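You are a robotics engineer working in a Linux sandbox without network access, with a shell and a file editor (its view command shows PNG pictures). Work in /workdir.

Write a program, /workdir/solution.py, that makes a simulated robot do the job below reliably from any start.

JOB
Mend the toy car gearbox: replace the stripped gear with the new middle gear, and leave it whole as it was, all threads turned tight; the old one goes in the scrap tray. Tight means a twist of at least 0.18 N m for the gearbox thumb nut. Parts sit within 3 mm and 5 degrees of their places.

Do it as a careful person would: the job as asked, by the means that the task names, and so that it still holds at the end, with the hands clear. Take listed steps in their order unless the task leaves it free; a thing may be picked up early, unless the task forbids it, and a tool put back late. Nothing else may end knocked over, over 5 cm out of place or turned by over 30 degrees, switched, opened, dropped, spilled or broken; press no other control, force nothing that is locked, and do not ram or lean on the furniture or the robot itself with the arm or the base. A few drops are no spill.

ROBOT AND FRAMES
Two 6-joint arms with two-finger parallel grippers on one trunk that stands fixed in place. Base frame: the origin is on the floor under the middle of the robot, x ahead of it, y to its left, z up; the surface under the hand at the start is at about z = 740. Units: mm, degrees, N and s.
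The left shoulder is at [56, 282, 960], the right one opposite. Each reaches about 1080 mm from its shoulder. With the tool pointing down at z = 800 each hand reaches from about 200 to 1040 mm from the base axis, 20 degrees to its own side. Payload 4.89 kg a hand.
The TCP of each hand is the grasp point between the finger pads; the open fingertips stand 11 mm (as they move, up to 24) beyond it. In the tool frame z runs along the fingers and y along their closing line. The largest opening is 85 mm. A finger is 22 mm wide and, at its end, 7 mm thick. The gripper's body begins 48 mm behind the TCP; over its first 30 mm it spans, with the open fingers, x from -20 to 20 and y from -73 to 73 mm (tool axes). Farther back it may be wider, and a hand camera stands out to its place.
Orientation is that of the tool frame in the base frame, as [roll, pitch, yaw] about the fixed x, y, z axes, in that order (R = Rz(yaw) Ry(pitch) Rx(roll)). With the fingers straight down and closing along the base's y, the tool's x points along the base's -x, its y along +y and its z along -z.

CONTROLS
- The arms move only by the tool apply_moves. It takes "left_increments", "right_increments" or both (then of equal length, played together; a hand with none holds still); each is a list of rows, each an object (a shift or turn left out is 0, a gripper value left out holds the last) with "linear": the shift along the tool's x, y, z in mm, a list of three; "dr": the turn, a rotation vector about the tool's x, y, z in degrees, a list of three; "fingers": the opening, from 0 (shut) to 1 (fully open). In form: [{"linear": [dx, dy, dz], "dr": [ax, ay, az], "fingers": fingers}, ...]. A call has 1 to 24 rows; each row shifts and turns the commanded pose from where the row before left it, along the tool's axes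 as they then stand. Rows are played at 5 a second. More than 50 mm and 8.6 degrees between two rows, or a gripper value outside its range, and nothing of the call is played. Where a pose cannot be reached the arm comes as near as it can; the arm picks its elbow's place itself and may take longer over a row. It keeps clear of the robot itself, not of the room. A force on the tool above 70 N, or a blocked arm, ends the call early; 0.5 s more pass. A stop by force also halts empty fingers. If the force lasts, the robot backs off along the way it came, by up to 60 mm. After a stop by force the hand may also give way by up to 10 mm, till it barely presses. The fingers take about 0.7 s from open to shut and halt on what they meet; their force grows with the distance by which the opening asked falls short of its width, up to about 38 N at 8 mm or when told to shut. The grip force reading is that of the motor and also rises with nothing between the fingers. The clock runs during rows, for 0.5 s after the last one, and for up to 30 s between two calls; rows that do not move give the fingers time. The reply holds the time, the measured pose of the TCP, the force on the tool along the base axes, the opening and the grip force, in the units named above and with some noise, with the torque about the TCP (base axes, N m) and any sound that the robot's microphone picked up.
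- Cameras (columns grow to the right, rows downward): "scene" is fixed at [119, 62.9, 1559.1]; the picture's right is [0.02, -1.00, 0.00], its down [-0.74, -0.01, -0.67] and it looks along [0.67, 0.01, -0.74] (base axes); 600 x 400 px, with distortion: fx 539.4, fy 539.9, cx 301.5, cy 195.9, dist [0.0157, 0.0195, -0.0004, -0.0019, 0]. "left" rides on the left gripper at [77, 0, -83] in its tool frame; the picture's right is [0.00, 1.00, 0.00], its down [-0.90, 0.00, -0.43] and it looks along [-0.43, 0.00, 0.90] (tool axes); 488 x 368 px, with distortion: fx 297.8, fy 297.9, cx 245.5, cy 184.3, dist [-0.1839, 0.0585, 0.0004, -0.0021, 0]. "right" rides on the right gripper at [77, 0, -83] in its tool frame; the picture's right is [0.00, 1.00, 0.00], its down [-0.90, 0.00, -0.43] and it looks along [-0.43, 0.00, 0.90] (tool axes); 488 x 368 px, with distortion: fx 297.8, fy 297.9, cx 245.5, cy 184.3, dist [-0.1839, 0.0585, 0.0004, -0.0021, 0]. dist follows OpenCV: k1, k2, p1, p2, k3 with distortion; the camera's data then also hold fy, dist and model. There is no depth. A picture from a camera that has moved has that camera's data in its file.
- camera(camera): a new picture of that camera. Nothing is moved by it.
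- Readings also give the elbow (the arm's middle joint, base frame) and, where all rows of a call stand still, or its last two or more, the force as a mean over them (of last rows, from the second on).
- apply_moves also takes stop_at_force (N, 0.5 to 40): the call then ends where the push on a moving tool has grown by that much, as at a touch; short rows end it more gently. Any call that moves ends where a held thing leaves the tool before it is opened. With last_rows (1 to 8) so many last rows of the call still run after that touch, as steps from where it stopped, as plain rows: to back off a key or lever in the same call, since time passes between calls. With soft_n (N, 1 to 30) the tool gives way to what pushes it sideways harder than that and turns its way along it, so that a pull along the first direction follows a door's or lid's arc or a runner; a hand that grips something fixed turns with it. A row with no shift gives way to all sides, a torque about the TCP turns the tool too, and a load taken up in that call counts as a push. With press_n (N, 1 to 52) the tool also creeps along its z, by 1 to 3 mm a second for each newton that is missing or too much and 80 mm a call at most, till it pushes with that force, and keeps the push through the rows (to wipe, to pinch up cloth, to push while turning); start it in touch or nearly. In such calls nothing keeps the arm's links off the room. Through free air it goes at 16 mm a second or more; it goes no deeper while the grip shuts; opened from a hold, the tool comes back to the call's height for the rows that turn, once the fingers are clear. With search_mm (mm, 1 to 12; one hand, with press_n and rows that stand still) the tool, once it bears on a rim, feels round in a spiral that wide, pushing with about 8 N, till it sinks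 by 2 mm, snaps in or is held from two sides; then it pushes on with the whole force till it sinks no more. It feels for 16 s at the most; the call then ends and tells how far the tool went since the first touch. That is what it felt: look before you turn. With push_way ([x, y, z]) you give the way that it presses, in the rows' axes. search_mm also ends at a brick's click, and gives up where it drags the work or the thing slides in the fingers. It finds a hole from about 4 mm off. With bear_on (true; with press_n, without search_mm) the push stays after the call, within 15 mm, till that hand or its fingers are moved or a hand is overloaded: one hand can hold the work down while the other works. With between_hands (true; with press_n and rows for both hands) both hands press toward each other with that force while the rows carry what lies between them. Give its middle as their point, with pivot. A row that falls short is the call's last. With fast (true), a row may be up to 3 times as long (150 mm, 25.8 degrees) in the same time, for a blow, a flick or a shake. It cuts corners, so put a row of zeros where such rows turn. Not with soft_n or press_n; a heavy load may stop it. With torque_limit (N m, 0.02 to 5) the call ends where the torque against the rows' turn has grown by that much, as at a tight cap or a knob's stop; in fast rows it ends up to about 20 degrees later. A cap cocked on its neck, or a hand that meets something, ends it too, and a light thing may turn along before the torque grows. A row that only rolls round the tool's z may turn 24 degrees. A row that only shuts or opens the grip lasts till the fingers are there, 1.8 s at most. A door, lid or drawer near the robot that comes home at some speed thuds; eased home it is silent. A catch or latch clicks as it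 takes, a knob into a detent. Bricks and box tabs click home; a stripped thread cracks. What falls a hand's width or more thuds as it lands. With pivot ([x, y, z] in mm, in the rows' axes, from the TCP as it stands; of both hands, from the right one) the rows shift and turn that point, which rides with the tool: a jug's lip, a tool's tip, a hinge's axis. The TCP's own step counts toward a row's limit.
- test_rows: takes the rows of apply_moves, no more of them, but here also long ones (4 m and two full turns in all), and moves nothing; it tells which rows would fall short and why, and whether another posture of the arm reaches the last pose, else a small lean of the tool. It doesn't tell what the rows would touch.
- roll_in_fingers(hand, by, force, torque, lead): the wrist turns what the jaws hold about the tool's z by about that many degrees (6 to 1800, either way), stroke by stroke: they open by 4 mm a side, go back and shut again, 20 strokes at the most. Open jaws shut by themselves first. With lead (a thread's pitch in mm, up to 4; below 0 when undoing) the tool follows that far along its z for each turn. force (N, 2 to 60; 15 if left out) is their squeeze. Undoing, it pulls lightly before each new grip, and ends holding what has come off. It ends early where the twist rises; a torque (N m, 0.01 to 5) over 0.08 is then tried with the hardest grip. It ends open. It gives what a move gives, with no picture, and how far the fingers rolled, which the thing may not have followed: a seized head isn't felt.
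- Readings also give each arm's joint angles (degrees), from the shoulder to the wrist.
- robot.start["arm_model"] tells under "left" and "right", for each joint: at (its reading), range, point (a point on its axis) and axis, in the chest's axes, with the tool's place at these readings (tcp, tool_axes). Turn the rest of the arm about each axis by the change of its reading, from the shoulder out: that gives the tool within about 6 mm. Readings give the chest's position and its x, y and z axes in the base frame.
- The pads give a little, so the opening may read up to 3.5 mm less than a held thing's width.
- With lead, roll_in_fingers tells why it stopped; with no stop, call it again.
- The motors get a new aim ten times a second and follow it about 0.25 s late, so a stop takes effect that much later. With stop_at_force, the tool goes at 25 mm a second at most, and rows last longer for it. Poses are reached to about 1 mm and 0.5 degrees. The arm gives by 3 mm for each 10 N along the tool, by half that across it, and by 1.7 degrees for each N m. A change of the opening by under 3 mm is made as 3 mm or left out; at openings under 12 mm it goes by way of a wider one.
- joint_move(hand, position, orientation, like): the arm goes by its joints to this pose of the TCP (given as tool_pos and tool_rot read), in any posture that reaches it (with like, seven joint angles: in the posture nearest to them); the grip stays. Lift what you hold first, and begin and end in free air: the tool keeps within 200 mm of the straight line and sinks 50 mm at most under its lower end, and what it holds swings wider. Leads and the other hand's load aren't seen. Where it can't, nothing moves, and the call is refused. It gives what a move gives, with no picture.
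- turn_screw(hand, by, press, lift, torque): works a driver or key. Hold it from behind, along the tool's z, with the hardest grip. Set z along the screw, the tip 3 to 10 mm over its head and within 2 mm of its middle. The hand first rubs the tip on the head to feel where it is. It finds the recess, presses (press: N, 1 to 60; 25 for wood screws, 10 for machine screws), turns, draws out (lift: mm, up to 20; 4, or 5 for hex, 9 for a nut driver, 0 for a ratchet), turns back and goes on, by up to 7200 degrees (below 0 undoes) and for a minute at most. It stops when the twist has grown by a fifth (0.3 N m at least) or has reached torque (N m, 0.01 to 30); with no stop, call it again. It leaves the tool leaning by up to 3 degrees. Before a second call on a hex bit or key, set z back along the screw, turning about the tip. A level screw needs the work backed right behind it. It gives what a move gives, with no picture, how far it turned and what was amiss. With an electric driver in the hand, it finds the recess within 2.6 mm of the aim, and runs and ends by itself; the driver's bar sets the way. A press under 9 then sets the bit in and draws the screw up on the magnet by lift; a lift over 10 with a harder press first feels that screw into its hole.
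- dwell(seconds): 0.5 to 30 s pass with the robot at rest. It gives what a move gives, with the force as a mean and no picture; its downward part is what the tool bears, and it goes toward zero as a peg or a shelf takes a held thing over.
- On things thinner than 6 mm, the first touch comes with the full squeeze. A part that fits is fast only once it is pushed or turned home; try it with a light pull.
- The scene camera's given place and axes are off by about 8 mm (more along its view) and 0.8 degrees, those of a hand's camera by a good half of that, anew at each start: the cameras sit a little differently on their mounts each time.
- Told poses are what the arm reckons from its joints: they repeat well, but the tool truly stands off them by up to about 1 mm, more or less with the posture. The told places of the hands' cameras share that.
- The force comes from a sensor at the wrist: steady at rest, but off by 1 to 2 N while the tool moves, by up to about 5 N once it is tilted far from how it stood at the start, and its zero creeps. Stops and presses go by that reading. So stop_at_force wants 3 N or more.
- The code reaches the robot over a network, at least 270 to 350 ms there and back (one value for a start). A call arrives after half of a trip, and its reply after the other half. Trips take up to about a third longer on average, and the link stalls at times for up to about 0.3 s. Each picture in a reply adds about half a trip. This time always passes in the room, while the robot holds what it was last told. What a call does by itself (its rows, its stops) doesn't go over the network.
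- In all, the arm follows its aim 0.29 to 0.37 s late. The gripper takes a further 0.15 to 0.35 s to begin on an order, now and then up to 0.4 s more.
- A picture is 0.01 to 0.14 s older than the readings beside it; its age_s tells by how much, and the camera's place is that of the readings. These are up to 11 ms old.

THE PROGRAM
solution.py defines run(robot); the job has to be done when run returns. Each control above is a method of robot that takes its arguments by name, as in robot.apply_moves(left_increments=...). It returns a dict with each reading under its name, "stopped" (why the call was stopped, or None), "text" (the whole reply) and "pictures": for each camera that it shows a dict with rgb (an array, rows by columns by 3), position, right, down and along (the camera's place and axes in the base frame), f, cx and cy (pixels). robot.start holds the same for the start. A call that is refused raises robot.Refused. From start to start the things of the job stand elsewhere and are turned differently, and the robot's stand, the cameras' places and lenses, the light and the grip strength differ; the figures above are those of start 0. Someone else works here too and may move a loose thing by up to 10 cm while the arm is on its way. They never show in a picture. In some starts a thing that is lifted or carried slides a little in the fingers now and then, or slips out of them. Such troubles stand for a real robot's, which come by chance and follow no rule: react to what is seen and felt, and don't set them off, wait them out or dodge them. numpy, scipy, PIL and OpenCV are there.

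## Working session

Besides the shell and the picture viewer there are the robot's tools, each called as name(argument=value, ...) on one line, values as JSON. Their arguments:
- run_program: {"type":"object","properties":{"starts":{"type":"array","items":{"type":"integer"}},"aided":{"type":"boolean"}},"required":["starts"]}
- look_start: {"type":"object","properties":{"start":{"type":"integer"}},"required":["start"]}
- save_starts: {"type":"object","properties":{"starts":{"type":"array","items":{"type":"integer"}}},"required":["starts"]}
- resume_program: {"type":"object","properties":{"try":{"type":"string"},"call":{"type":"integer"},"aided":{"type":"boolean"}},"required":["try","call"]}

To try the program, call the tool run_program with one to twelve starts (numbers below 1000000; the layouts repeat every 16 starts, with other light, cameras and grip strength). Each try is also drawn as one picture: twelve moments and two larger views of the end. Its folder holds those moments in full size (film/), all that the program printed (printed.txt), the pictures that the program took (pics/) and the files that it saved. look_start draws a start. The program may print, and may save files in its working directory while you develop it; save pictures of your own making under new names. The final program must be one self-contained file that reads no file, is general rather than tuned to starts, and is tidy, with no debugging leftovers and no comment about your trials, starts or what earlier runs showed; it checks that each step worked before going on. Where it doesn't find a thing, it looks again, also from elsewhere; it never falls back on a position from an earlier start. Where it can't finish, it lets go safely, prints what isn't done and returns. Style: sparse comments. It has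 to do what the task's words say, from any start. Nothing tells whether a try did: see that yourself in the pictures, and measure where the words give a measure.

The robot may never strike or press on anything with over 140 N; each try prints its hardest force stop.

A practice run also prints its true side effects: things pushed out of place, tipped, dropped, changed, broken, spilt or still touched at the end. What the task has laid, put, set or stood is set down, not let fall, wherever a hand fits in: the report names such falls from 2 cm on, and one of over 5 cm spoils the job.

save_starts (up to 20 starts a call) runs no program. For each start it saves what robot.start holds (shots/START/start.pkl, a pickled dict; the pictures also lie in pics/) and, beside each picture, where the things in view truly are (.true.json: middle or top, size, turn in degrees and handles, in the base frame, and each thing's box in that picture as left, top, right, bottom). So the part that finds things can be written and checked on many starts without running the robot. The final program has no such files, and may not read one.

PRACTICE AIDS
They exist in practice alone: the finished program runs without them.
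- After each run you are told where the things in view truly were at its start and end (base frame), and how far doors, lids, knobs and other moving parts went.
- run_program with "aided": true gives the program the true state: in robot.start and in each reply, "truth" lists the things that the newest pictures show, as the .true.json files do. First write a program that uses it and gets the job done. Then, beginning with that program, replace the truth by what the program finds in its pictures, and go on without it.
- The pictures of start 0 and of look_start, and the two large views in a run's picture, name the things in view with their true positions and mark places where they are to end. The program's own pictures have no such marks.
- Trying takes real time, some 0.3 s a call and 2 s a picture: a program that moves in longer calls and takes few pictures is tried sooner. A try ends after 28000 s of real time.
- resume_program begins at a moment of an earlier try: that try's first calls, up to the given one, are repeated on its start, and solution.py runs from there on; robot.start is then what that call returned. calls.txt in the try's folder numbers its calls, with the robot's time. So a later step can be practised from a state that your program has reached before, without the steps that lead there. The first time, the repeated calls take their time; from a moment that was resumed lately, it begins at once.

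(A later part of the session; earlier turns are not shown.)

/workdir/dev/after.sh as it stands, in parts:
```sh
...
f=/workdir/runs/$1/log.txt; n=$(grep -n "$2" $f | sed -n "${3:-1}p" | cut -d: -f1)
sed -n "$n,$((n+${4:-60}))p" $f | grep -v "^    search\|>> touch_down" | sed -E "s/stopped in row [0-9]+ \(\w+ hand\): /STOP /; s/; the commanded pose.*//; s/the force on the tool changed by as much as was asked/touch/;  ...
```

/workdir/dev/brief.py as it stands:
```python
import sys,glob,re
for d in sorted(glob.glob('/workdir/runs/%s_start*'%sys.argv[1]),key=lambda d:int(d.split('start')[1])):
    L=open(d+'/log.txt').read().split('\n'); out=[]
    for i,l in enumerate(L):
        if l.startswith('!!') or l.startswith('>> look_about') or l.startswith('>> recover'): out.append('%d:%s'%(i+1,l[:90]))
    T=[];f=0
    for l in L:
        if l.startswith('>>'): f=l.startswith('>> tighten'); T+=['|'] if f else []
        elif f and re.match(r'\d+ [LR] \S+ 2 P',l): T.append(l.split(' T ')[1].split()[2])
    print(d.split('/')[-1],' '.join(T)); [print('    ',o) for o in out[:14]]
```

```bash
cd /workdir && python3 dev/brief.py 026; n=$(grep -n 'has tilted' runs/026_start123/log.txt | head -1 | cut -d: -f1); sed -n "$((n-42)),$((n+12))p" runs/026_start123/log.txt | sed -E "s/, 'scrap[^']*'//; s/, 'strip[^']*'//" | cut -c1-220
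```

```text
026_start112 | 0.15 0.25 | 0.15 0.24
026_start113 | 0.12 0.2 0.31 | 0.24 0.36
026_start114 | 0.07 0.16 0.25 0.34 | 0.2 0.28
026_start115 | 0.24 0.33 | 0.18 0.32
026_start116 | 0.23 0.35 | 0.2 0.25 0.16 0.21 0.33
026_start117 | 0.26 0.36 | 0.23 0.33
026_start118 | 0.21 0.31 | 0.22 0.3
026_start119 | 0.2 0.31 | 0.24 0.33
026_start120 | 0.08 0.22 0.28 | 0.22 0.07 0.26 0.34
026_start121 | 0.23 0.31 | 0.15 0.23 0.28
026_start122 | 0.27 0.35 | 0.26 0.35
     270:>> look_about right drive gear
026_start123 
     161:>> look_about right gearbox
     274:>> look_about right drive gear
     339:!! put_in Setback('the cover has tilted in the fingers')
     342:!! set_aside Trouble('no room on the table for the cover')
     344:!! set_aside Trouble('no room on the table for the cover')
190 R 516.2 11 P 614.3 -256.3 837.4 R 180.0 -0.1 47.2 F -0.3 1.2 0.1 T -0.17 -0.03 0.01 gap 21.6 35.8  
191 camera right ['base 651 -221 766 y-137 t0', 'middl 641 -229 768 y4 t0', 'drive 614 -256 817 y-163 t1', 'cover 460 -156 786 y132 t0', 'nut 588 -148 748 y-14 t0', 'nut 812 -172 748 y-17 t0']
    fit DRIVE_GEAR (614.0 -256.0 802.5 y-162.7 t0.7) -> (614.2 -256.1 802.6 y-163.2 t0.7) share 0.51
    search OPEN_BOX -> (647.1 -224.5 740.0 y-140.3 t0.0) score 0.52
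    fit OPEN_BOX (647.1 -224.5 740.0 y-140.3 t0.0) -> (651.4 -220.6 740.0 y-137.3 t0.0) share 0.77
    fit OPEN_BOX (651.1 -220.5 740.0 y-137.3 t0.0) -> (651.5 -220.5 740.0 y-137.3 t0.0) share 0.76
192 R 518.1 2 P 613.8 -254.7 837.1 R -180.0 -0.1 47.3 F -0.2 0.8 0.4 T -0.11 -0.03 0.01 gap 21.6 35.5  
193 R 519.5 2 P 614.0 -255.6 836.9 R -180.0 -0.1 47.2 F -1.0 0.5 -0.2 T -0.07 -0.14 0.01 gap 21.6 36.1  
>> touch_down right
194 R 524.2 22 P 614.6 -255.7 802.7 R -180.0 -0.1 47.3 F 0.2 0.4 0.1 T -0.04 0.0 0.02 gap 21.6 35.8 stopped in row 20 (right hand): the force on the tool changed by as much as was asked; the commanded pose now lies on th
    above -0.1
>> let_go right
195 R 526.3 3 P 614.6 -255.7 802.7 R 180.0 -0.1 47.2 F 0.17 0.6 0.09 T -0.07 0.01 0.02 gap 36.3 0.0  
196 R 528.1 4 P 614.1 -255.7 844.3 R 180.0 -0.1 47.2 F -1.1 0.6 0.9 T -0.08 -0.16 0.0 gap 36.3 0.1  
>> inspect right gearbox
197 R 534.7 24 P 649.9 -221.9 874.7 R -179.9 0.0 -144.8 F -0.9 1.3 0.4 T -0.18 -0.13 -0.01 gap 85.3 0.1  
198 R 536.1 2 P 651.3 -221.1 875.6 R -179.9 0.0 -137.4 F -0.8 0.8 1.1 T -0.11 -0.11 0.0 gap 85.3 0.1  
199 camera right ['base 652 -221 766 y-137 t0', 'middl 642 -229 768 y4 t0', 'drive 614 -255 782 y-163 t0', 'cover 460 -156 786 y132 t0', 'nut 588 -148 748 y-14 t0', 'nut 812 -172 748 y-17 t0']
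    search OPEN_BOX -> (651.4 -220.6 740.0 y-137.3 t0.0) score 0.79
    fit OPEN_BOX (651.4 -220.6 740.0 y-137.3 t0.0) -> (651.9 -220.8 740.0 y-137.0 t0.0) share 0.94
    fit OPEN_BOX (651.4 -220.6 740.0 y-137.3 t0.0) -> (651.9 -220.8 740.0 y-137.0 t0.0) share 0.94
    fit DRIVE_GEAR (614.6 -255.6 768.0 y-163.1 t0.0) -> (614.6 -255.5 768.0 y-163.1 t0.0) share 0.98
>> install cover
>> put_in cover
>> take_hold right cover
200 R 541.3 15 P 502.1 -201.4 874.1 R -179.9 0.2 132.6 F -0.6 0.8 0.8 T -0.1 -0.08 0.02 gap 58.4 0.0  
201 camera right ['base 652 -221 766 y-137 t0', 'middl 642 -229 768 y4 t0', 'drive 614 -255 782 y-163 t0', 'cover 460 -156 786 y132 t0', 'nut 588 -148 748 y-14 t0', 'nut 812 -172 748 y-17 t0']
    search COVER -> (455.8 -155.4 740.0 y132.6 t0.0) score 0.52
    fit COVER (455.8 -155.4 740.0 y132.6 t0.0) -> (459.7 -155.6 740.0 y132.7 t0.0) share 0.89
    fit COVER (459.8 -155.4 740.0 y132.6 t0.0) -> (459.7 -155.6 740.0 y132.7 t0.0) share 0.89
202 R 543.6 4 P 502.5 -201.3 855.1 R -179.9 0.2 132.6 F 0.22 0.08 0.45 T -0.01 0.02 0.01 gap 58.4 0.1  
203 R 546.2 8 P 503.1 -201.3 827.3 R -179.8 -0.3 132.6 F -0.92 1.05 0.88 T -0.14 -0.13 0.0 gap 58.4 0.0  
204 R 547.6 2 P 502.5 -202.4 827.2 R -179.8 -0.3 132.6 F -1.0 0.8 1.0 T -0.11 -0.14 0.01 gap 58.4 0.1  
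205 R 549.0 2 P 502.5 -202.4 827.2 R -179.8 -0.3 132.6 F -1.3 0.9 0.9 T -0.11 -0.18 0.02 gap 58.4 0.0  
206 R 550.4 2 P 502.8 -201.2 827.5 R -179.9 0.2 133.2 F -0.6 1.1 -0.1 T -0.15 -0.07 0.01 gap 58.4 0.0  
207 R 552.8 7 P 502.5 -201.4 812.9 R -179.9 0.2 133.1 F -0.7 -0.11 0.21 T 0.06 -0.09 0.02 gap 58.4 0.0  
208 R 555.0 3 P 502.4 -201.4 812.9 R -179.9 0.2 133.2 F -0.9 -0.2 0.97 T -0.04 -0.26 0.0 gap 36.8 34.9  
>> lift right cover
209 R 556.6 3 P 502.3 -201.6 823.8 R 179.8 -0.2 133.1 F 0.2 0.8 -2.7 T -0.17 -0.03 -0.01 gap 36.8 35.4  
210 R 562.0 22 P 697.8 -178.3 883.8 R 179.9 0.2 -136.7 F -2.0 0.7 0.9 T -0.13 -0.1 -0.1 gap 36.8 35.7  
211 camera right ['base 760 -209 766 y-142 t0', 'middl 750 -218 768 y1 t0', 'drive 720 -241 782 y-169 t0', 'cover 649 -220 828 y-140 t1', 'nut 594 -139 748 y-4 t0', 'nut 844 -153 748 y-16 t0']
    fit COVER (663.2 -209.8 797.4 y-137.2 t12.0) -> (663.4 -209.9 797.4 y-136.9 t12.0) share 0.00
!! put_in Setback('the cover has tilted in the fingers')
>> tidy 
>> set_aside right
!! set_aside Trouble('no room on the table for the cover')
>> set_aside right
!! set_aside Trouble('no room on the table for the cover')
```

View /workdir/runs/026_start123/film.png

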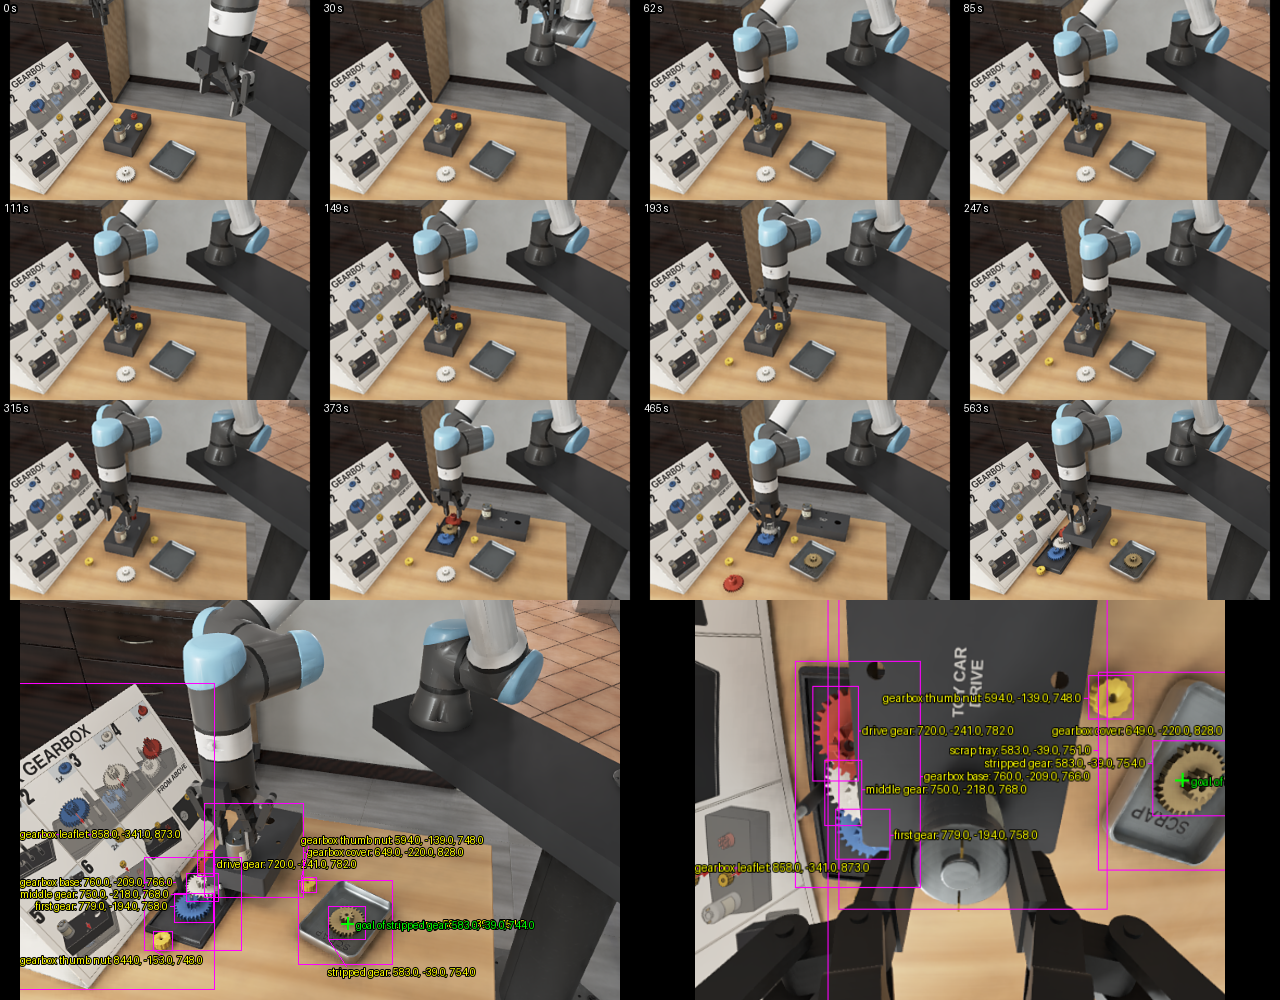

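```bash
cd /workdir && cat dev/lib.py | head -70; grep -h "above" runs/02[56]_start*/log.txt | awk '{print int($2+100.5)-100}' | sort -n | uniq -c | tr '\n' ' '; grep -A9 '>> tighten' runs/026_start112/log.txt | cut -c1-140
```

```text
import sys,pickle,glob,types,numpy as np,cv2,os
def load(*parts):
    m=types.ModuleType('sol'); sys.modules['sol']=m
    src=''.join(open(f'/workdir/src/{p}').read() for p in sorted(os.listdir('/workdir/src')) if p.endswith('.py') and p[0] in parts)
    open('/tmp/sol_cat.py','w').write(src); exec(compile(src,'/tmp/sol_cat.py','exec'),m.__dict__); return m
class Run:
    def __init__(s,m,d):
        s.m=m; S=pickle.load(open(d+'/shots.pkl','rb'))
        if isinstance(S[0],tuple): S=[dict(n=i,tag=t[0],cam=t[1],pic=t[2]['pictures'][t[1]],truth=t[2].get('truth'),read=t[3]) for i,t in enumerate(S)]
        s.shots=S; st=pickle.load(open('/workdir/shots/0/start.pkl','rb'))
        s.robot=types.SimpleNamespace(start=st); s.hands={n:m.Hand(s.robot,n) for n in('left','right')}
        s.T={}
        for x in S:
            for t in x['truth'] or []: s.T.setdefault(t['name'],t)
    def view(s,x):
        if isinstance(x,int): x=s.shots[x]
        h=s.hands[x['cam']]; h.reply=x['read']; return s.m.View(h,x['pic'])
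    def tagged(s,*tags): return [s.view(x) for x in s.shots if x['tag'] in tags and x['cam']!='scene']
    def pose(s,name,z=740.):
        t=s.T[name]; return s.m.Pose.flat(t['centre'][:2],t['yaw'],z)
def runs(pat): return sorted(glob.glob('/workdir/runs/'+pat),key=lambda d:int(d.split('start')[1]))
def tile(ims,cols,out='/tmp/m1.png'):
    ims=[np.clip(i,0,255).astype(np.uint8) for i in ims]
    H=max(i.shape[0] for i in ims);W=max(i.shape[1] for i in ims)
    ims=[cv2.copyMakeBorder(i,0,H-i.shape[0],0,W-i.shape[1],0) for i in ims]
    while len(ims)%cols: ims.append(ims[0]*0)
    cv2.imwrite(out,np.vstack([np.hstack(ims[i:i+cols]) for i in range(0,len(ims),cols)])[...,::-1])
def classes(v):
    c=v.colours; o=np.zeros_like(v.rgb)
    for k,col in dict(wood=(140,90,40),yellow=(255,255,0),red=(255,0,0),blue=(0,0,255),white=(255,255,255),dark=(0,90,0)).items(): o+=c[k][...,None]*np.array(col)
    return o*(0.4+0.6*v.clear[...,None])
def draw(m,v,model,pose,sc=2,crop=None):
    o=cv2.resize(np.clip(v.rgb*0.9,0,255),None,fx=sc,fy=sc,interpolation=cv2.INTER_CUBIC); P=[]
    for sh,p,t in m.outline(v,model,pose):
        px=(v.project(pose.place(p))+0.5)*sc-0.5; P+=list(px)
        for q in np.round(px).astype(int):
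            if 0<=q[0]<o.shape[1] and 0<=q[1]<o.shape[0]: o[q[1],q[0]]=(0,255,0); 
    if crop:
        c=np.clip(np.median(P,0).astype(int)-crop//2,0,np.array(o.shape[1::-1])-crop); o=o[c[1]:c[1]+crop,c[0]:c[0]+crop]
    return o
def err(m,p,t,per=360): return '%5.1f %5.1f %6.1f'%(*(p.origin-t.origin)[:2],m.wrap(p.yaw-t.yaw,per))
def calib(m,r):
    C=r.tagged('calib'); t=r.pose('gearbox base')
    p,s=m.search(C,m.CLOSED_BOX,t.origin,30,2,t.yaw+np.arange(-9,10,3))
    p,sh=m.fit(C,m.CLOSED_BOX,p,reaches=(16,10,6,3,2),mount=(5,5,5,.6,.6,.6)); C[0].hand.calibrated=True
    return p
def rect(m,v,pose,z,w,h,res,c=(0,0)):
    X,Y=np.meshgrid(np.arange(-w/2,w/2,res)+c[0],np.arange(h/2,-h/2,-res)+c[1]); px=v.project(pose.place(np.stack([X,Y,X*0+z],-1))).astype(np.float32)
    return cv2.remap(np.clip(v.rgb*0.9,0,255),px[...,0],px[...,1],cv2.INTER_CUBIC)
def dots(o,pts,w,h,res,c=(0,0),col=(0,255,0)):
    for x,y in pts:
        i,j=int(round((h/2+c[1]-y)/res)),int(round((x-c[0]+w/2)/res))
        if 0<=i<o.shape[0]-1 and 0<=j<o.shape[1]-1: o[i:i+2,j:j+2]=col
    return o
def old(m,d):
    r0=Run(m,'/workdir/runs/016_start2'); calib(m,r0); r=Run(m,'/workdir/runs/'+d+'_start2'); r.hands['left'].mount=r0.hands['left'].mount; r.hands['left'].calibrated=True; return r
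def tpose(m,x,name,z=740.,k=0):
    t=[t for t in x['truth'] if t['name']==name][k]; return m.Pose.flat(t['centre'][:2],t['yaw'],z)
def rview(r,x):
    h=r.hands[x['cam']]; h.mount=x.get('mount',np.zeros(6)); h.calibrated=x.get('calibrated',False); return r.view(x)
      1 -2       4 -1     135 0      48 1       1 2       1 3       2 5      14 6      23 7       7 8       1 9       2 13       1 23 >> tighten left thumb nut
237 L 651.9 5 P 846.9 -17.5 815.8 R -179.9 -0.1 -126.7 F 1.14 -0.38 0.42 T 0.03 0.19 -0.02 gap 34.1 0.1  
238 L 654.1 4 P 847.0 -17.5 815.9 R -179.9 -0.1 -126.7 F 0.21 0.05 6.96 T 0.07 0.24 -0.02 gap 25.2 43.8  
239 L 655.6 2 P 847.0 -17.5 815.8 R -179.7 0.0 -134.3 F -0.4 0.5 8.7 T 0.03 0.2 0.15 gap 24.7 43.9  
240 L 657.0 2 P 847.1 -17.5 815.8 R -179.6 0.0 -141.8 F 0.1 -0.5 7.2 T 0.08 0.13 0.25 gap 24.7 44.3  
241 L 658.6 3 P 847.1 -17.5 815.8 R -179.6 0.0 -142.0 F 0.4 -0.6 5.5 T 0.08 0.12 0.13 gap 24.7 43.9  
242 L 661.3 3 P 847.1 -17.5 815.7 R -179.6 0.0 -142.0 F 0.63 -0.72 0.21 T 0.06 0.07 -0.02 gap 39.5 0.0  
243 L 663.0 4 P 847.0 -18.1 855.6 R 179.9 0.1 -142.5 F 0.7 0.1 -0.1 T -0.04 0.1 -0.01 gap 39.5 0.1  
>> inspect left gearbox
244 L 665.9 6 P 815.0 6.7 873.5 R 179.9 0.1 -129.7 F 0.6 -0.3 0.2 T 0.03 0.09 -0.01 gap 85.3 0.0  
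--
>> tighten left thumb nut
282 L 779.5 5 P 785.5 33.3 815.7 R 179.9 -0.1 -174.4 F 0.62 0.38 -0.01 T -0.08 0.11 -0.03 gap 34.3 0.2  
283 L 781.7 4 P 785.5 33.3 815.7 R 179.9 0.0 -174.4 F -1.72 1.5 9.01 T 0.0 0.16 -0.03 gap 25.5 43.6  
284 L 783.1 2 P 786.0 33.3 815.5 R -179.9 0.2 178.0 F -1.2 0.9 8.8 T 0.0 0.22 0.15 gap 24.7 43.9  
285 L 784.5 2 P 786.3 33.0 815.5 R 180.0 0.2 170.5 F -1.3 1.2 8.8 T -0.05 0.26 0.24 gap 24.7 43.8  
286 L 786.1 3 P 786.3 33.0 815.5 R 180.0 0.2 170.2 F 1.5 1.4 5.7 T -0.05 0.21 0.1 gap 24.7 44.0  
287 L 788.6 3 P 786.3 33.0 815.6 R 180.0 0.2 170.2 F 0.98 0.04 -0.15 T -0.02 0.16 -0.02 gap 39.5 0.0  
288 L 790.5 4 P 786.1 33.7 854.9 R 179.8 -0.3 169.8 F 0.6 0.0 -0.7 T -0.02 0.1 -0.02 gap 39.5 0.1  
>> inspect left gearbox
289 L 793.7 11 P 815.7 7.7 873.6 R 179.7 -0.1 -129.2 F 0.6 -0.5 0.0 T 0.06 0.1 -0.03 gap 85.3 0.1  
```

```bash
cd /workdir && for f in runs/02[56]_start*/log.txt; do awk -v f=$f '/^>> (put_in|set_aside|scrap|lift)/{tag=tag" "$2"/"$NF} /above/{a=$2+0; if ((a>2.4&&(tag!~/put_in\/nut/)) || a>8.4 || a<-1.4 || (tag~/put_in\/nut/ && a<5.5)) print f, NR, tag, a; tag=""}' $f; done
```

```text
runs/025_start105/log.txt 347  put_in/nut lift/nut 8.9
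runs/025_start105/log.txt 360  4.9
runs/026_start114/log.txt 276  put_in/gear lift/gear 22.5
runs/026_start115/log.txt 202  scrap/scrap lift/gear 3.2
runs/026_start116/log.txt 169  lift/gear set_aside/right 12.8
runs/026_start116/log.txt 174  12.9
runs/026_start116/log.txt 411  put_in/nut lift/nut 5.3
runs/026_start120/log.txt 314  put_in/cover lift/cover -1.6
```

```bash
cd /workdir && f() { sed -n "$2p" runs/$1/log.txt | sed -E "s/, 'scrap[^']*'//; s/ T [-0-9. ]+ gap/ gap/; s/stopped in row [0-9]+ \(\w+ hand\): /STOP /; s/the force on the tool changed.*/touch/" | grep -v "^    search" | cut -c1-200; echo; }; f 025_start105 '332,372'; f 026_start114 '262,292'; f 026_start116 '160,182'
```

```text
210 L 550.5 8 P 676.9 171.9 783.5 R -179.9 0.0 164.9 F 0.15 -0.47 0.24 gap 40.4 0.1  
211 L 552.9 7 P 676.9 172.0 769.5 R -179.9 0.0 164.9 F -0.19 0.05 0.39 gap 40.4 0.0  
212 L 554.8 3 P 676.9 172.0 769.6 R -179.9 0.0 164.9 F -0.26 0.05 0.54 gap 25.2 38.6  
>> lift left thumb nut
213 L 556.4 3 P 676.7 172.1 780.7 R -179.9 0.0 164.9 F 0.1 -0.5 -0.4 gap 25.2 38.8  
214 L 561.0 18 P 642.5 14.6 833.2 R 179.9 0.2 153.4 F -0.2 0.2 0.1 gap 25.2 39.0  
215 camera left ['base 660 51 766 y153 t0', 'middl 648 57 768 y-27 t0', 'drive 614 74 782 y153 t0', 'cover 661 50 793 y153 t0', 'nut 619 212 748 y-40 t0', 'nut 642 15 812 y-56 t0']
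    fit NUT (642.8 14.6 804.6 y-11.5 t0.3) -> (642.8 14.6 804.6 y-11.5 t0.3) share 0.47
    fit COVERED_BOX (662.6 52.8 740.0 y156.4 t0.0) -> (661.4 50.3 740.0 y153.3 t0.0) share 0.92
    fit COVERED_BOX (660.6 50.8 740.0 y153.4 t0.0) -> (661.4 50.3 740.0 y153.3 t0.0) share 0.92
216 L 562.9 2 P 643.4 15.0 833.5 R 179.9 0.2 153.4 F -0.2 0.5 -0.1 gap 25.2 38.8  
217 L 564.3 2 P 643.3 14.9 833.5 R 179.9 0.2 153.4 F -0.4 0.4 0.1 gap 25.2 38.9  
>> touch_down left
218 L 567.0 15 P 643.0 14.8 822.5 R 179.9 0.1 152.9 F 0.2 0.0 1.0 gap 24.8 38.6 STOP touch
    above 8.9
219 L 568.6 3 P 643.4 14.4 832.7 R 179.9 0.2 152.9 F -0.1 -0.2 -0.5 gap 24.8 38.7  
220 L 570.2 3 P 643.3 14.4 832.5 R 179.9 0.1 153.4 F 0.0 -0.2 -0.3 gap 24.8 38.6  
221 camera left ['base 662 50 766 y154 t0', 'middl 650 56 768 y-27 t0', 'drive 616 73 782 y153 t0', 'cover 662 50 793 y154 t0', 'nut 619 212 748 y-40 t0', 'nut 642 15 811 y-62 t6']
    fit NUT (643.5 14.4 800.9 y-11.5 t0.2) -> (643.6 14.5 801.0 y-11.5 t0.2) share 0.15
    fit COVERED_BOX (663.4 52.3 740.0 y156.3 t0.0) -> (662.7 50.3 740.0 y153.6 t0.0) share 0.99
    fit COVERED_BOX (661.4 50.3 740.0 y153.3 t0.0) -> (662.7 50.3 740.0 y153.6 t0.0) share 0.99
222 L 572.1 2 P 644.9 14.9 833.3 R 179.9 0.1 153.4 F -0.6 -0.4 -0.5 gap 24.8 38.9  
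223 L 573.5 2 P 644.1 13.6 833.4 R 179.9 0.1 153.4 F -0.5 -0.8 -0.6 gap 24.8 38.8  
224 L 574.8 2 P 644.6 14.4 833.0 R 179.9 0.1 153.4 F -0.2 -0.1 -0.3 gap 24.8 38.8  
>> touch_down left
225 L 577.3 13 P 644.1 14.5 821.4 R 179.9 0.1 153.4 F -0.2 -0.2 0.7 gap 24.8 38.3 STOP touch
    above 4.9
>> run_down left thumb nut
226 L 581.3 13 P 645.2 14.6 821.5 R 179.8 0.0 -36.0 F -0.39 0.02 0.12 gap 34.0 0.0  
227 L 583.7 4 P 645.2 14.5 821.5 R 179.8 0.0 -36.0 F -1.31 0.57 4.23 gap 25.6 39.0  
228 L 587.5 14 P 644.8 13.9 820.7 R 179.9 0.1 -11.8 F 0.5 -1.3 3.1 gap 25.6 38.9  
229 L 592.8 20 P 644.9 14.8 820.3 R 179.9 0.2 -35.9 F -0.24 -0.18 -0.07 gap 34.4 0.1  
230 L 595.0 4 P 644.8 14.6 820.4 R 179.9 0.2 -35.9 F -0.65 -0.33 2.27 gap 24.8 38.7  
231 L 598.9 14 P 645.1 14.3 819.2 R 179.9 -0.1 -12.1 F 0.8 -1.5 3.0 gap 24.8 38.6  
232 L 604.3 20 P 644.9 14.4 818.8 R 180.0 0.2 -35.8 F 0.13 -0.14 0.03 gap 34.0 0.1  
233 L 606.4 4 P 644.9 14.3 818.9 R 180.0 0.2 -35.8 F -0.15 0.15 2.46 gap 26.0 39.0  
234 L 610.6 14 P 644.9 14.4 818.0 R -180.0 -0.1 -12.0 F 1.4 0.6 3.3 gap 26.0 39.0  
235 L 615.6 19 P 644.6 14.3 817.9 R -180.0 0.1 -35.7 F -0.18 -0.11 0.08 gap 34.8 0.0  
236 L 617.8 4 P 644.7 14.3 818.0 R 180.0 0.1 -35.8 F -0.38 0.06 2.67 gap 25.6 38.8  

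170 L 460.8 3 P 515.8 35.3 775.0 R 179.9 0.0 -173.1 F 0.13 0.05 0.24 gap 20.9 40.4  
>> lift left drive gear
171 L 462.3 3 P 515.7 35.3 786.2 R 179.9 0.0 -173.1 F -0.1 0.0 -1.4 gap 20.9 41.1  
172 L 466.1 14 P 622.5 33.1 837.7 R 179.9 0.0 -173.1 F -0.1 0.2 -0.2 gap 20.9 40.8  
173 camera left ['base 673 39 766 y-173 t0', 'middl 660 37 768 y45 t0', 'drive 622 33 817 y-173 t0', 'cover 678 187 786 y-173 t0', 'nut 540 116 748 y-51 t0', 'nut 645 -69 748 y-53 t0']
    fit DRIVE_GEAR (622.3 33.1 803.7 y-173.1 t0.0) -> (622.2 32.9 803.4 y-173.0 t0.0) share 0.39
    fit OPEN_BOX (672.6 35.1 740.0 y-173.0 t0.0) -> (673.3 39.0 740.0 y-173.1 t0.0) share 0.98
    fit OPEN_BOX (672.6 39.1 740.0 y-173.0 t0.0) -> (673.3 39.0 740.0 y-173.1 t0.0) share 0.98
174 L 468.1 2 P 622.3 33.1 837.7 R 179.9 0.0 -173.1 F -0.2 0.2 -0.3 gap 20.9 40.7  
175 L 469.5 2 P 623.1 32.6 837.3 R 179.9 0.0 -173.1 F -0.6 0.5 -0.3 gap 20.9 41.1  
176 L 470.8 2 P 623.1 32.6 837.4 R 179.9 0.0 -173.1 F -0.5 0.3 -0.3 gap 20.9 41.0  
>> touch_down left
177 L 473.6 23 P 622.9 32.7 824.8 R 179.9 0.0 -173.1 F -0.2 0.1 -1.0 gap 20.9 40.7 STOP touch
    above 22.5
178 L 475.5 4 P 623.1 32.9 837.0 R 179.9 0.0 -173.1 F -0.2 -0.4 -0.3 gap 20.9 41.2  
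179 L 477.2 3 P 623.1 32.9 836.9 R 179.9 0.0 -173.1 F -0.2 -0.3 -0.3 gap 20.9 40.5  
180 camera left ['base 673 39 766 y-173 t0', 'middl 661 37 768 y45 t0', 'drive 623 33 816 y-173 t0', 'cover 678 187 786 y-173 t0', 'nut 540 116 748 y-51 t0', 'nut 645 -69 748 y-53 t0']
    fit DRIVE_GEAR (622.8 32.7 802.6 y-173.0 t0.0) -> (622.8 32.7 802.5 y-173.0 t0.0) share 0.38
    fit OPEN_BOX (671.3 35.0 740.0 y-173.1 t0.0) -> (673.5 38.9 740.0 y-172.9 t0.0) share 0.98
    fit OPEN_BOX (673.3 39.0 740.0 y-173.1 t0.0) -> (673.5 38.9 740.0 y-172.9 t0.0) share 0.98
>> touch_down left
181 L 482.6 22 P 623.0 32.9 802.9 R 179.9 0.1 -173.1 F 0.4 0.4 0.7 gap 20.9 41.0 STOP touch
    above 0.5
>> let_go left
182 L 484.6 3 P 622.9 32.9 803.0 R 179.9 0.0 -173.1 F 0.04 0.57 0.48 gap 36.0 0.1  
183 L 486.4 4 P 622.3 33.0 845.1 R 179.9 0.0 -173.1 F 0.0 0.4 -0.7 gap 36.0 0.1  
>> inspect left gearbox
184 L 488.8 4 P 673.6 39.3 875.1 R -179.7 -0.3 -173.1 F -0.1 -0.1 -0.1 gap 85.3 0.0  
185 camera left ['base 673 39 766 y-173 t0', 'middl 661 37 768 y45 t0', 'drive 623 33 782 y-173 t0', 'cover 678 187 786 y-173 t0', 'nut 540 116 748 y-51 t0', 'nut 645 -69 748 y-53 t0']

119 R 338.8 2 P 571.7 -81.5 817.1 R 179.9 0.1 172.4 F 0.6 -0.8 -0.1 gap 36.0 0.2  
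120 R 341.2 7 P 572.9 -81.8 802.6 R 179.9 0.1 172.4 F -0.12 -0.54 -0.03 gap 36.0 0.1  
121 R 343.2 3 P 572.9 -81.8 802.6 R 179.9 0.1 172.4 F -0.16 -0.55 0.06 gap 20.8 35.7  
>> lift right drive gear
122 R 345.6 7 P 572.7 -81.6 837.3 R -179.6 0.1 172.4 F 0.0 -0.5 -1.0 gap 20.8 35.4  
>> set_aside right
123 R 349.9 16 P 508.1 -195.9 788.9 R -179.6 0.1 172.4 F 0.0 -0.1 -0.5 gap 20.8 35.6  
>> touch_down right
124 R 351.4 12 P 508.2 -195.9 787.4 R -179.6 0.1 172.4 F 0.1 -0.5 0.3 gap 20.8 35.6 STOP touch
    above 12.8
125 R 352.7 2 P 508.2 -195.7 802.0 R 179.9 0.2 172.4 F -0.4 -0.8 -1.0 gap 20.8 35.3  
126 R 355.8 10 P 556.0 -276.2 798.2 R 179.9 0.2 172.4 F -0.4 -0.4 -0.5 gap 20.8 35.9  
>> touch_down right
127 R 358.1 17 P 556.1 -275.8 787.5 R 179.9 0.2 172.4 F -0.4 -0.1 0.4 gap 20.8 35.8 STOP touch
    above 12.9
>> let_go right
128 R 360.3 3 P 556.1 -275.8 787.5 R 179.9 0.2 172.4 F -0.53 -0.3 0.06 gap 36.0 0.0  
129 R 362.1 4 P 556.1 -276.1 829.6 R 179.8 -0.2 172.4 F -0.1 -0.3 0.0 gap 36.0 0.0  
>> scrap 
>> take_hold right stripped gear
130 R 364.6 8 P 609.9 -86.3 833.7 R 179.8 -0.1 -170.0 F 0.0 -1.1 -0.1 gap 36.0 0.2  
131 camera right ['base 623 -89 766 y172 t0', 'middl 783 35 750 y103 t0', 'drive 556 -276 754 y172 t0', 'cover 604 68 786 y172 t0', 'nut 493 -20 748 y-73 t0', 'nut 588 -189 748 y-67 t0', 'strip 610 -8
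```

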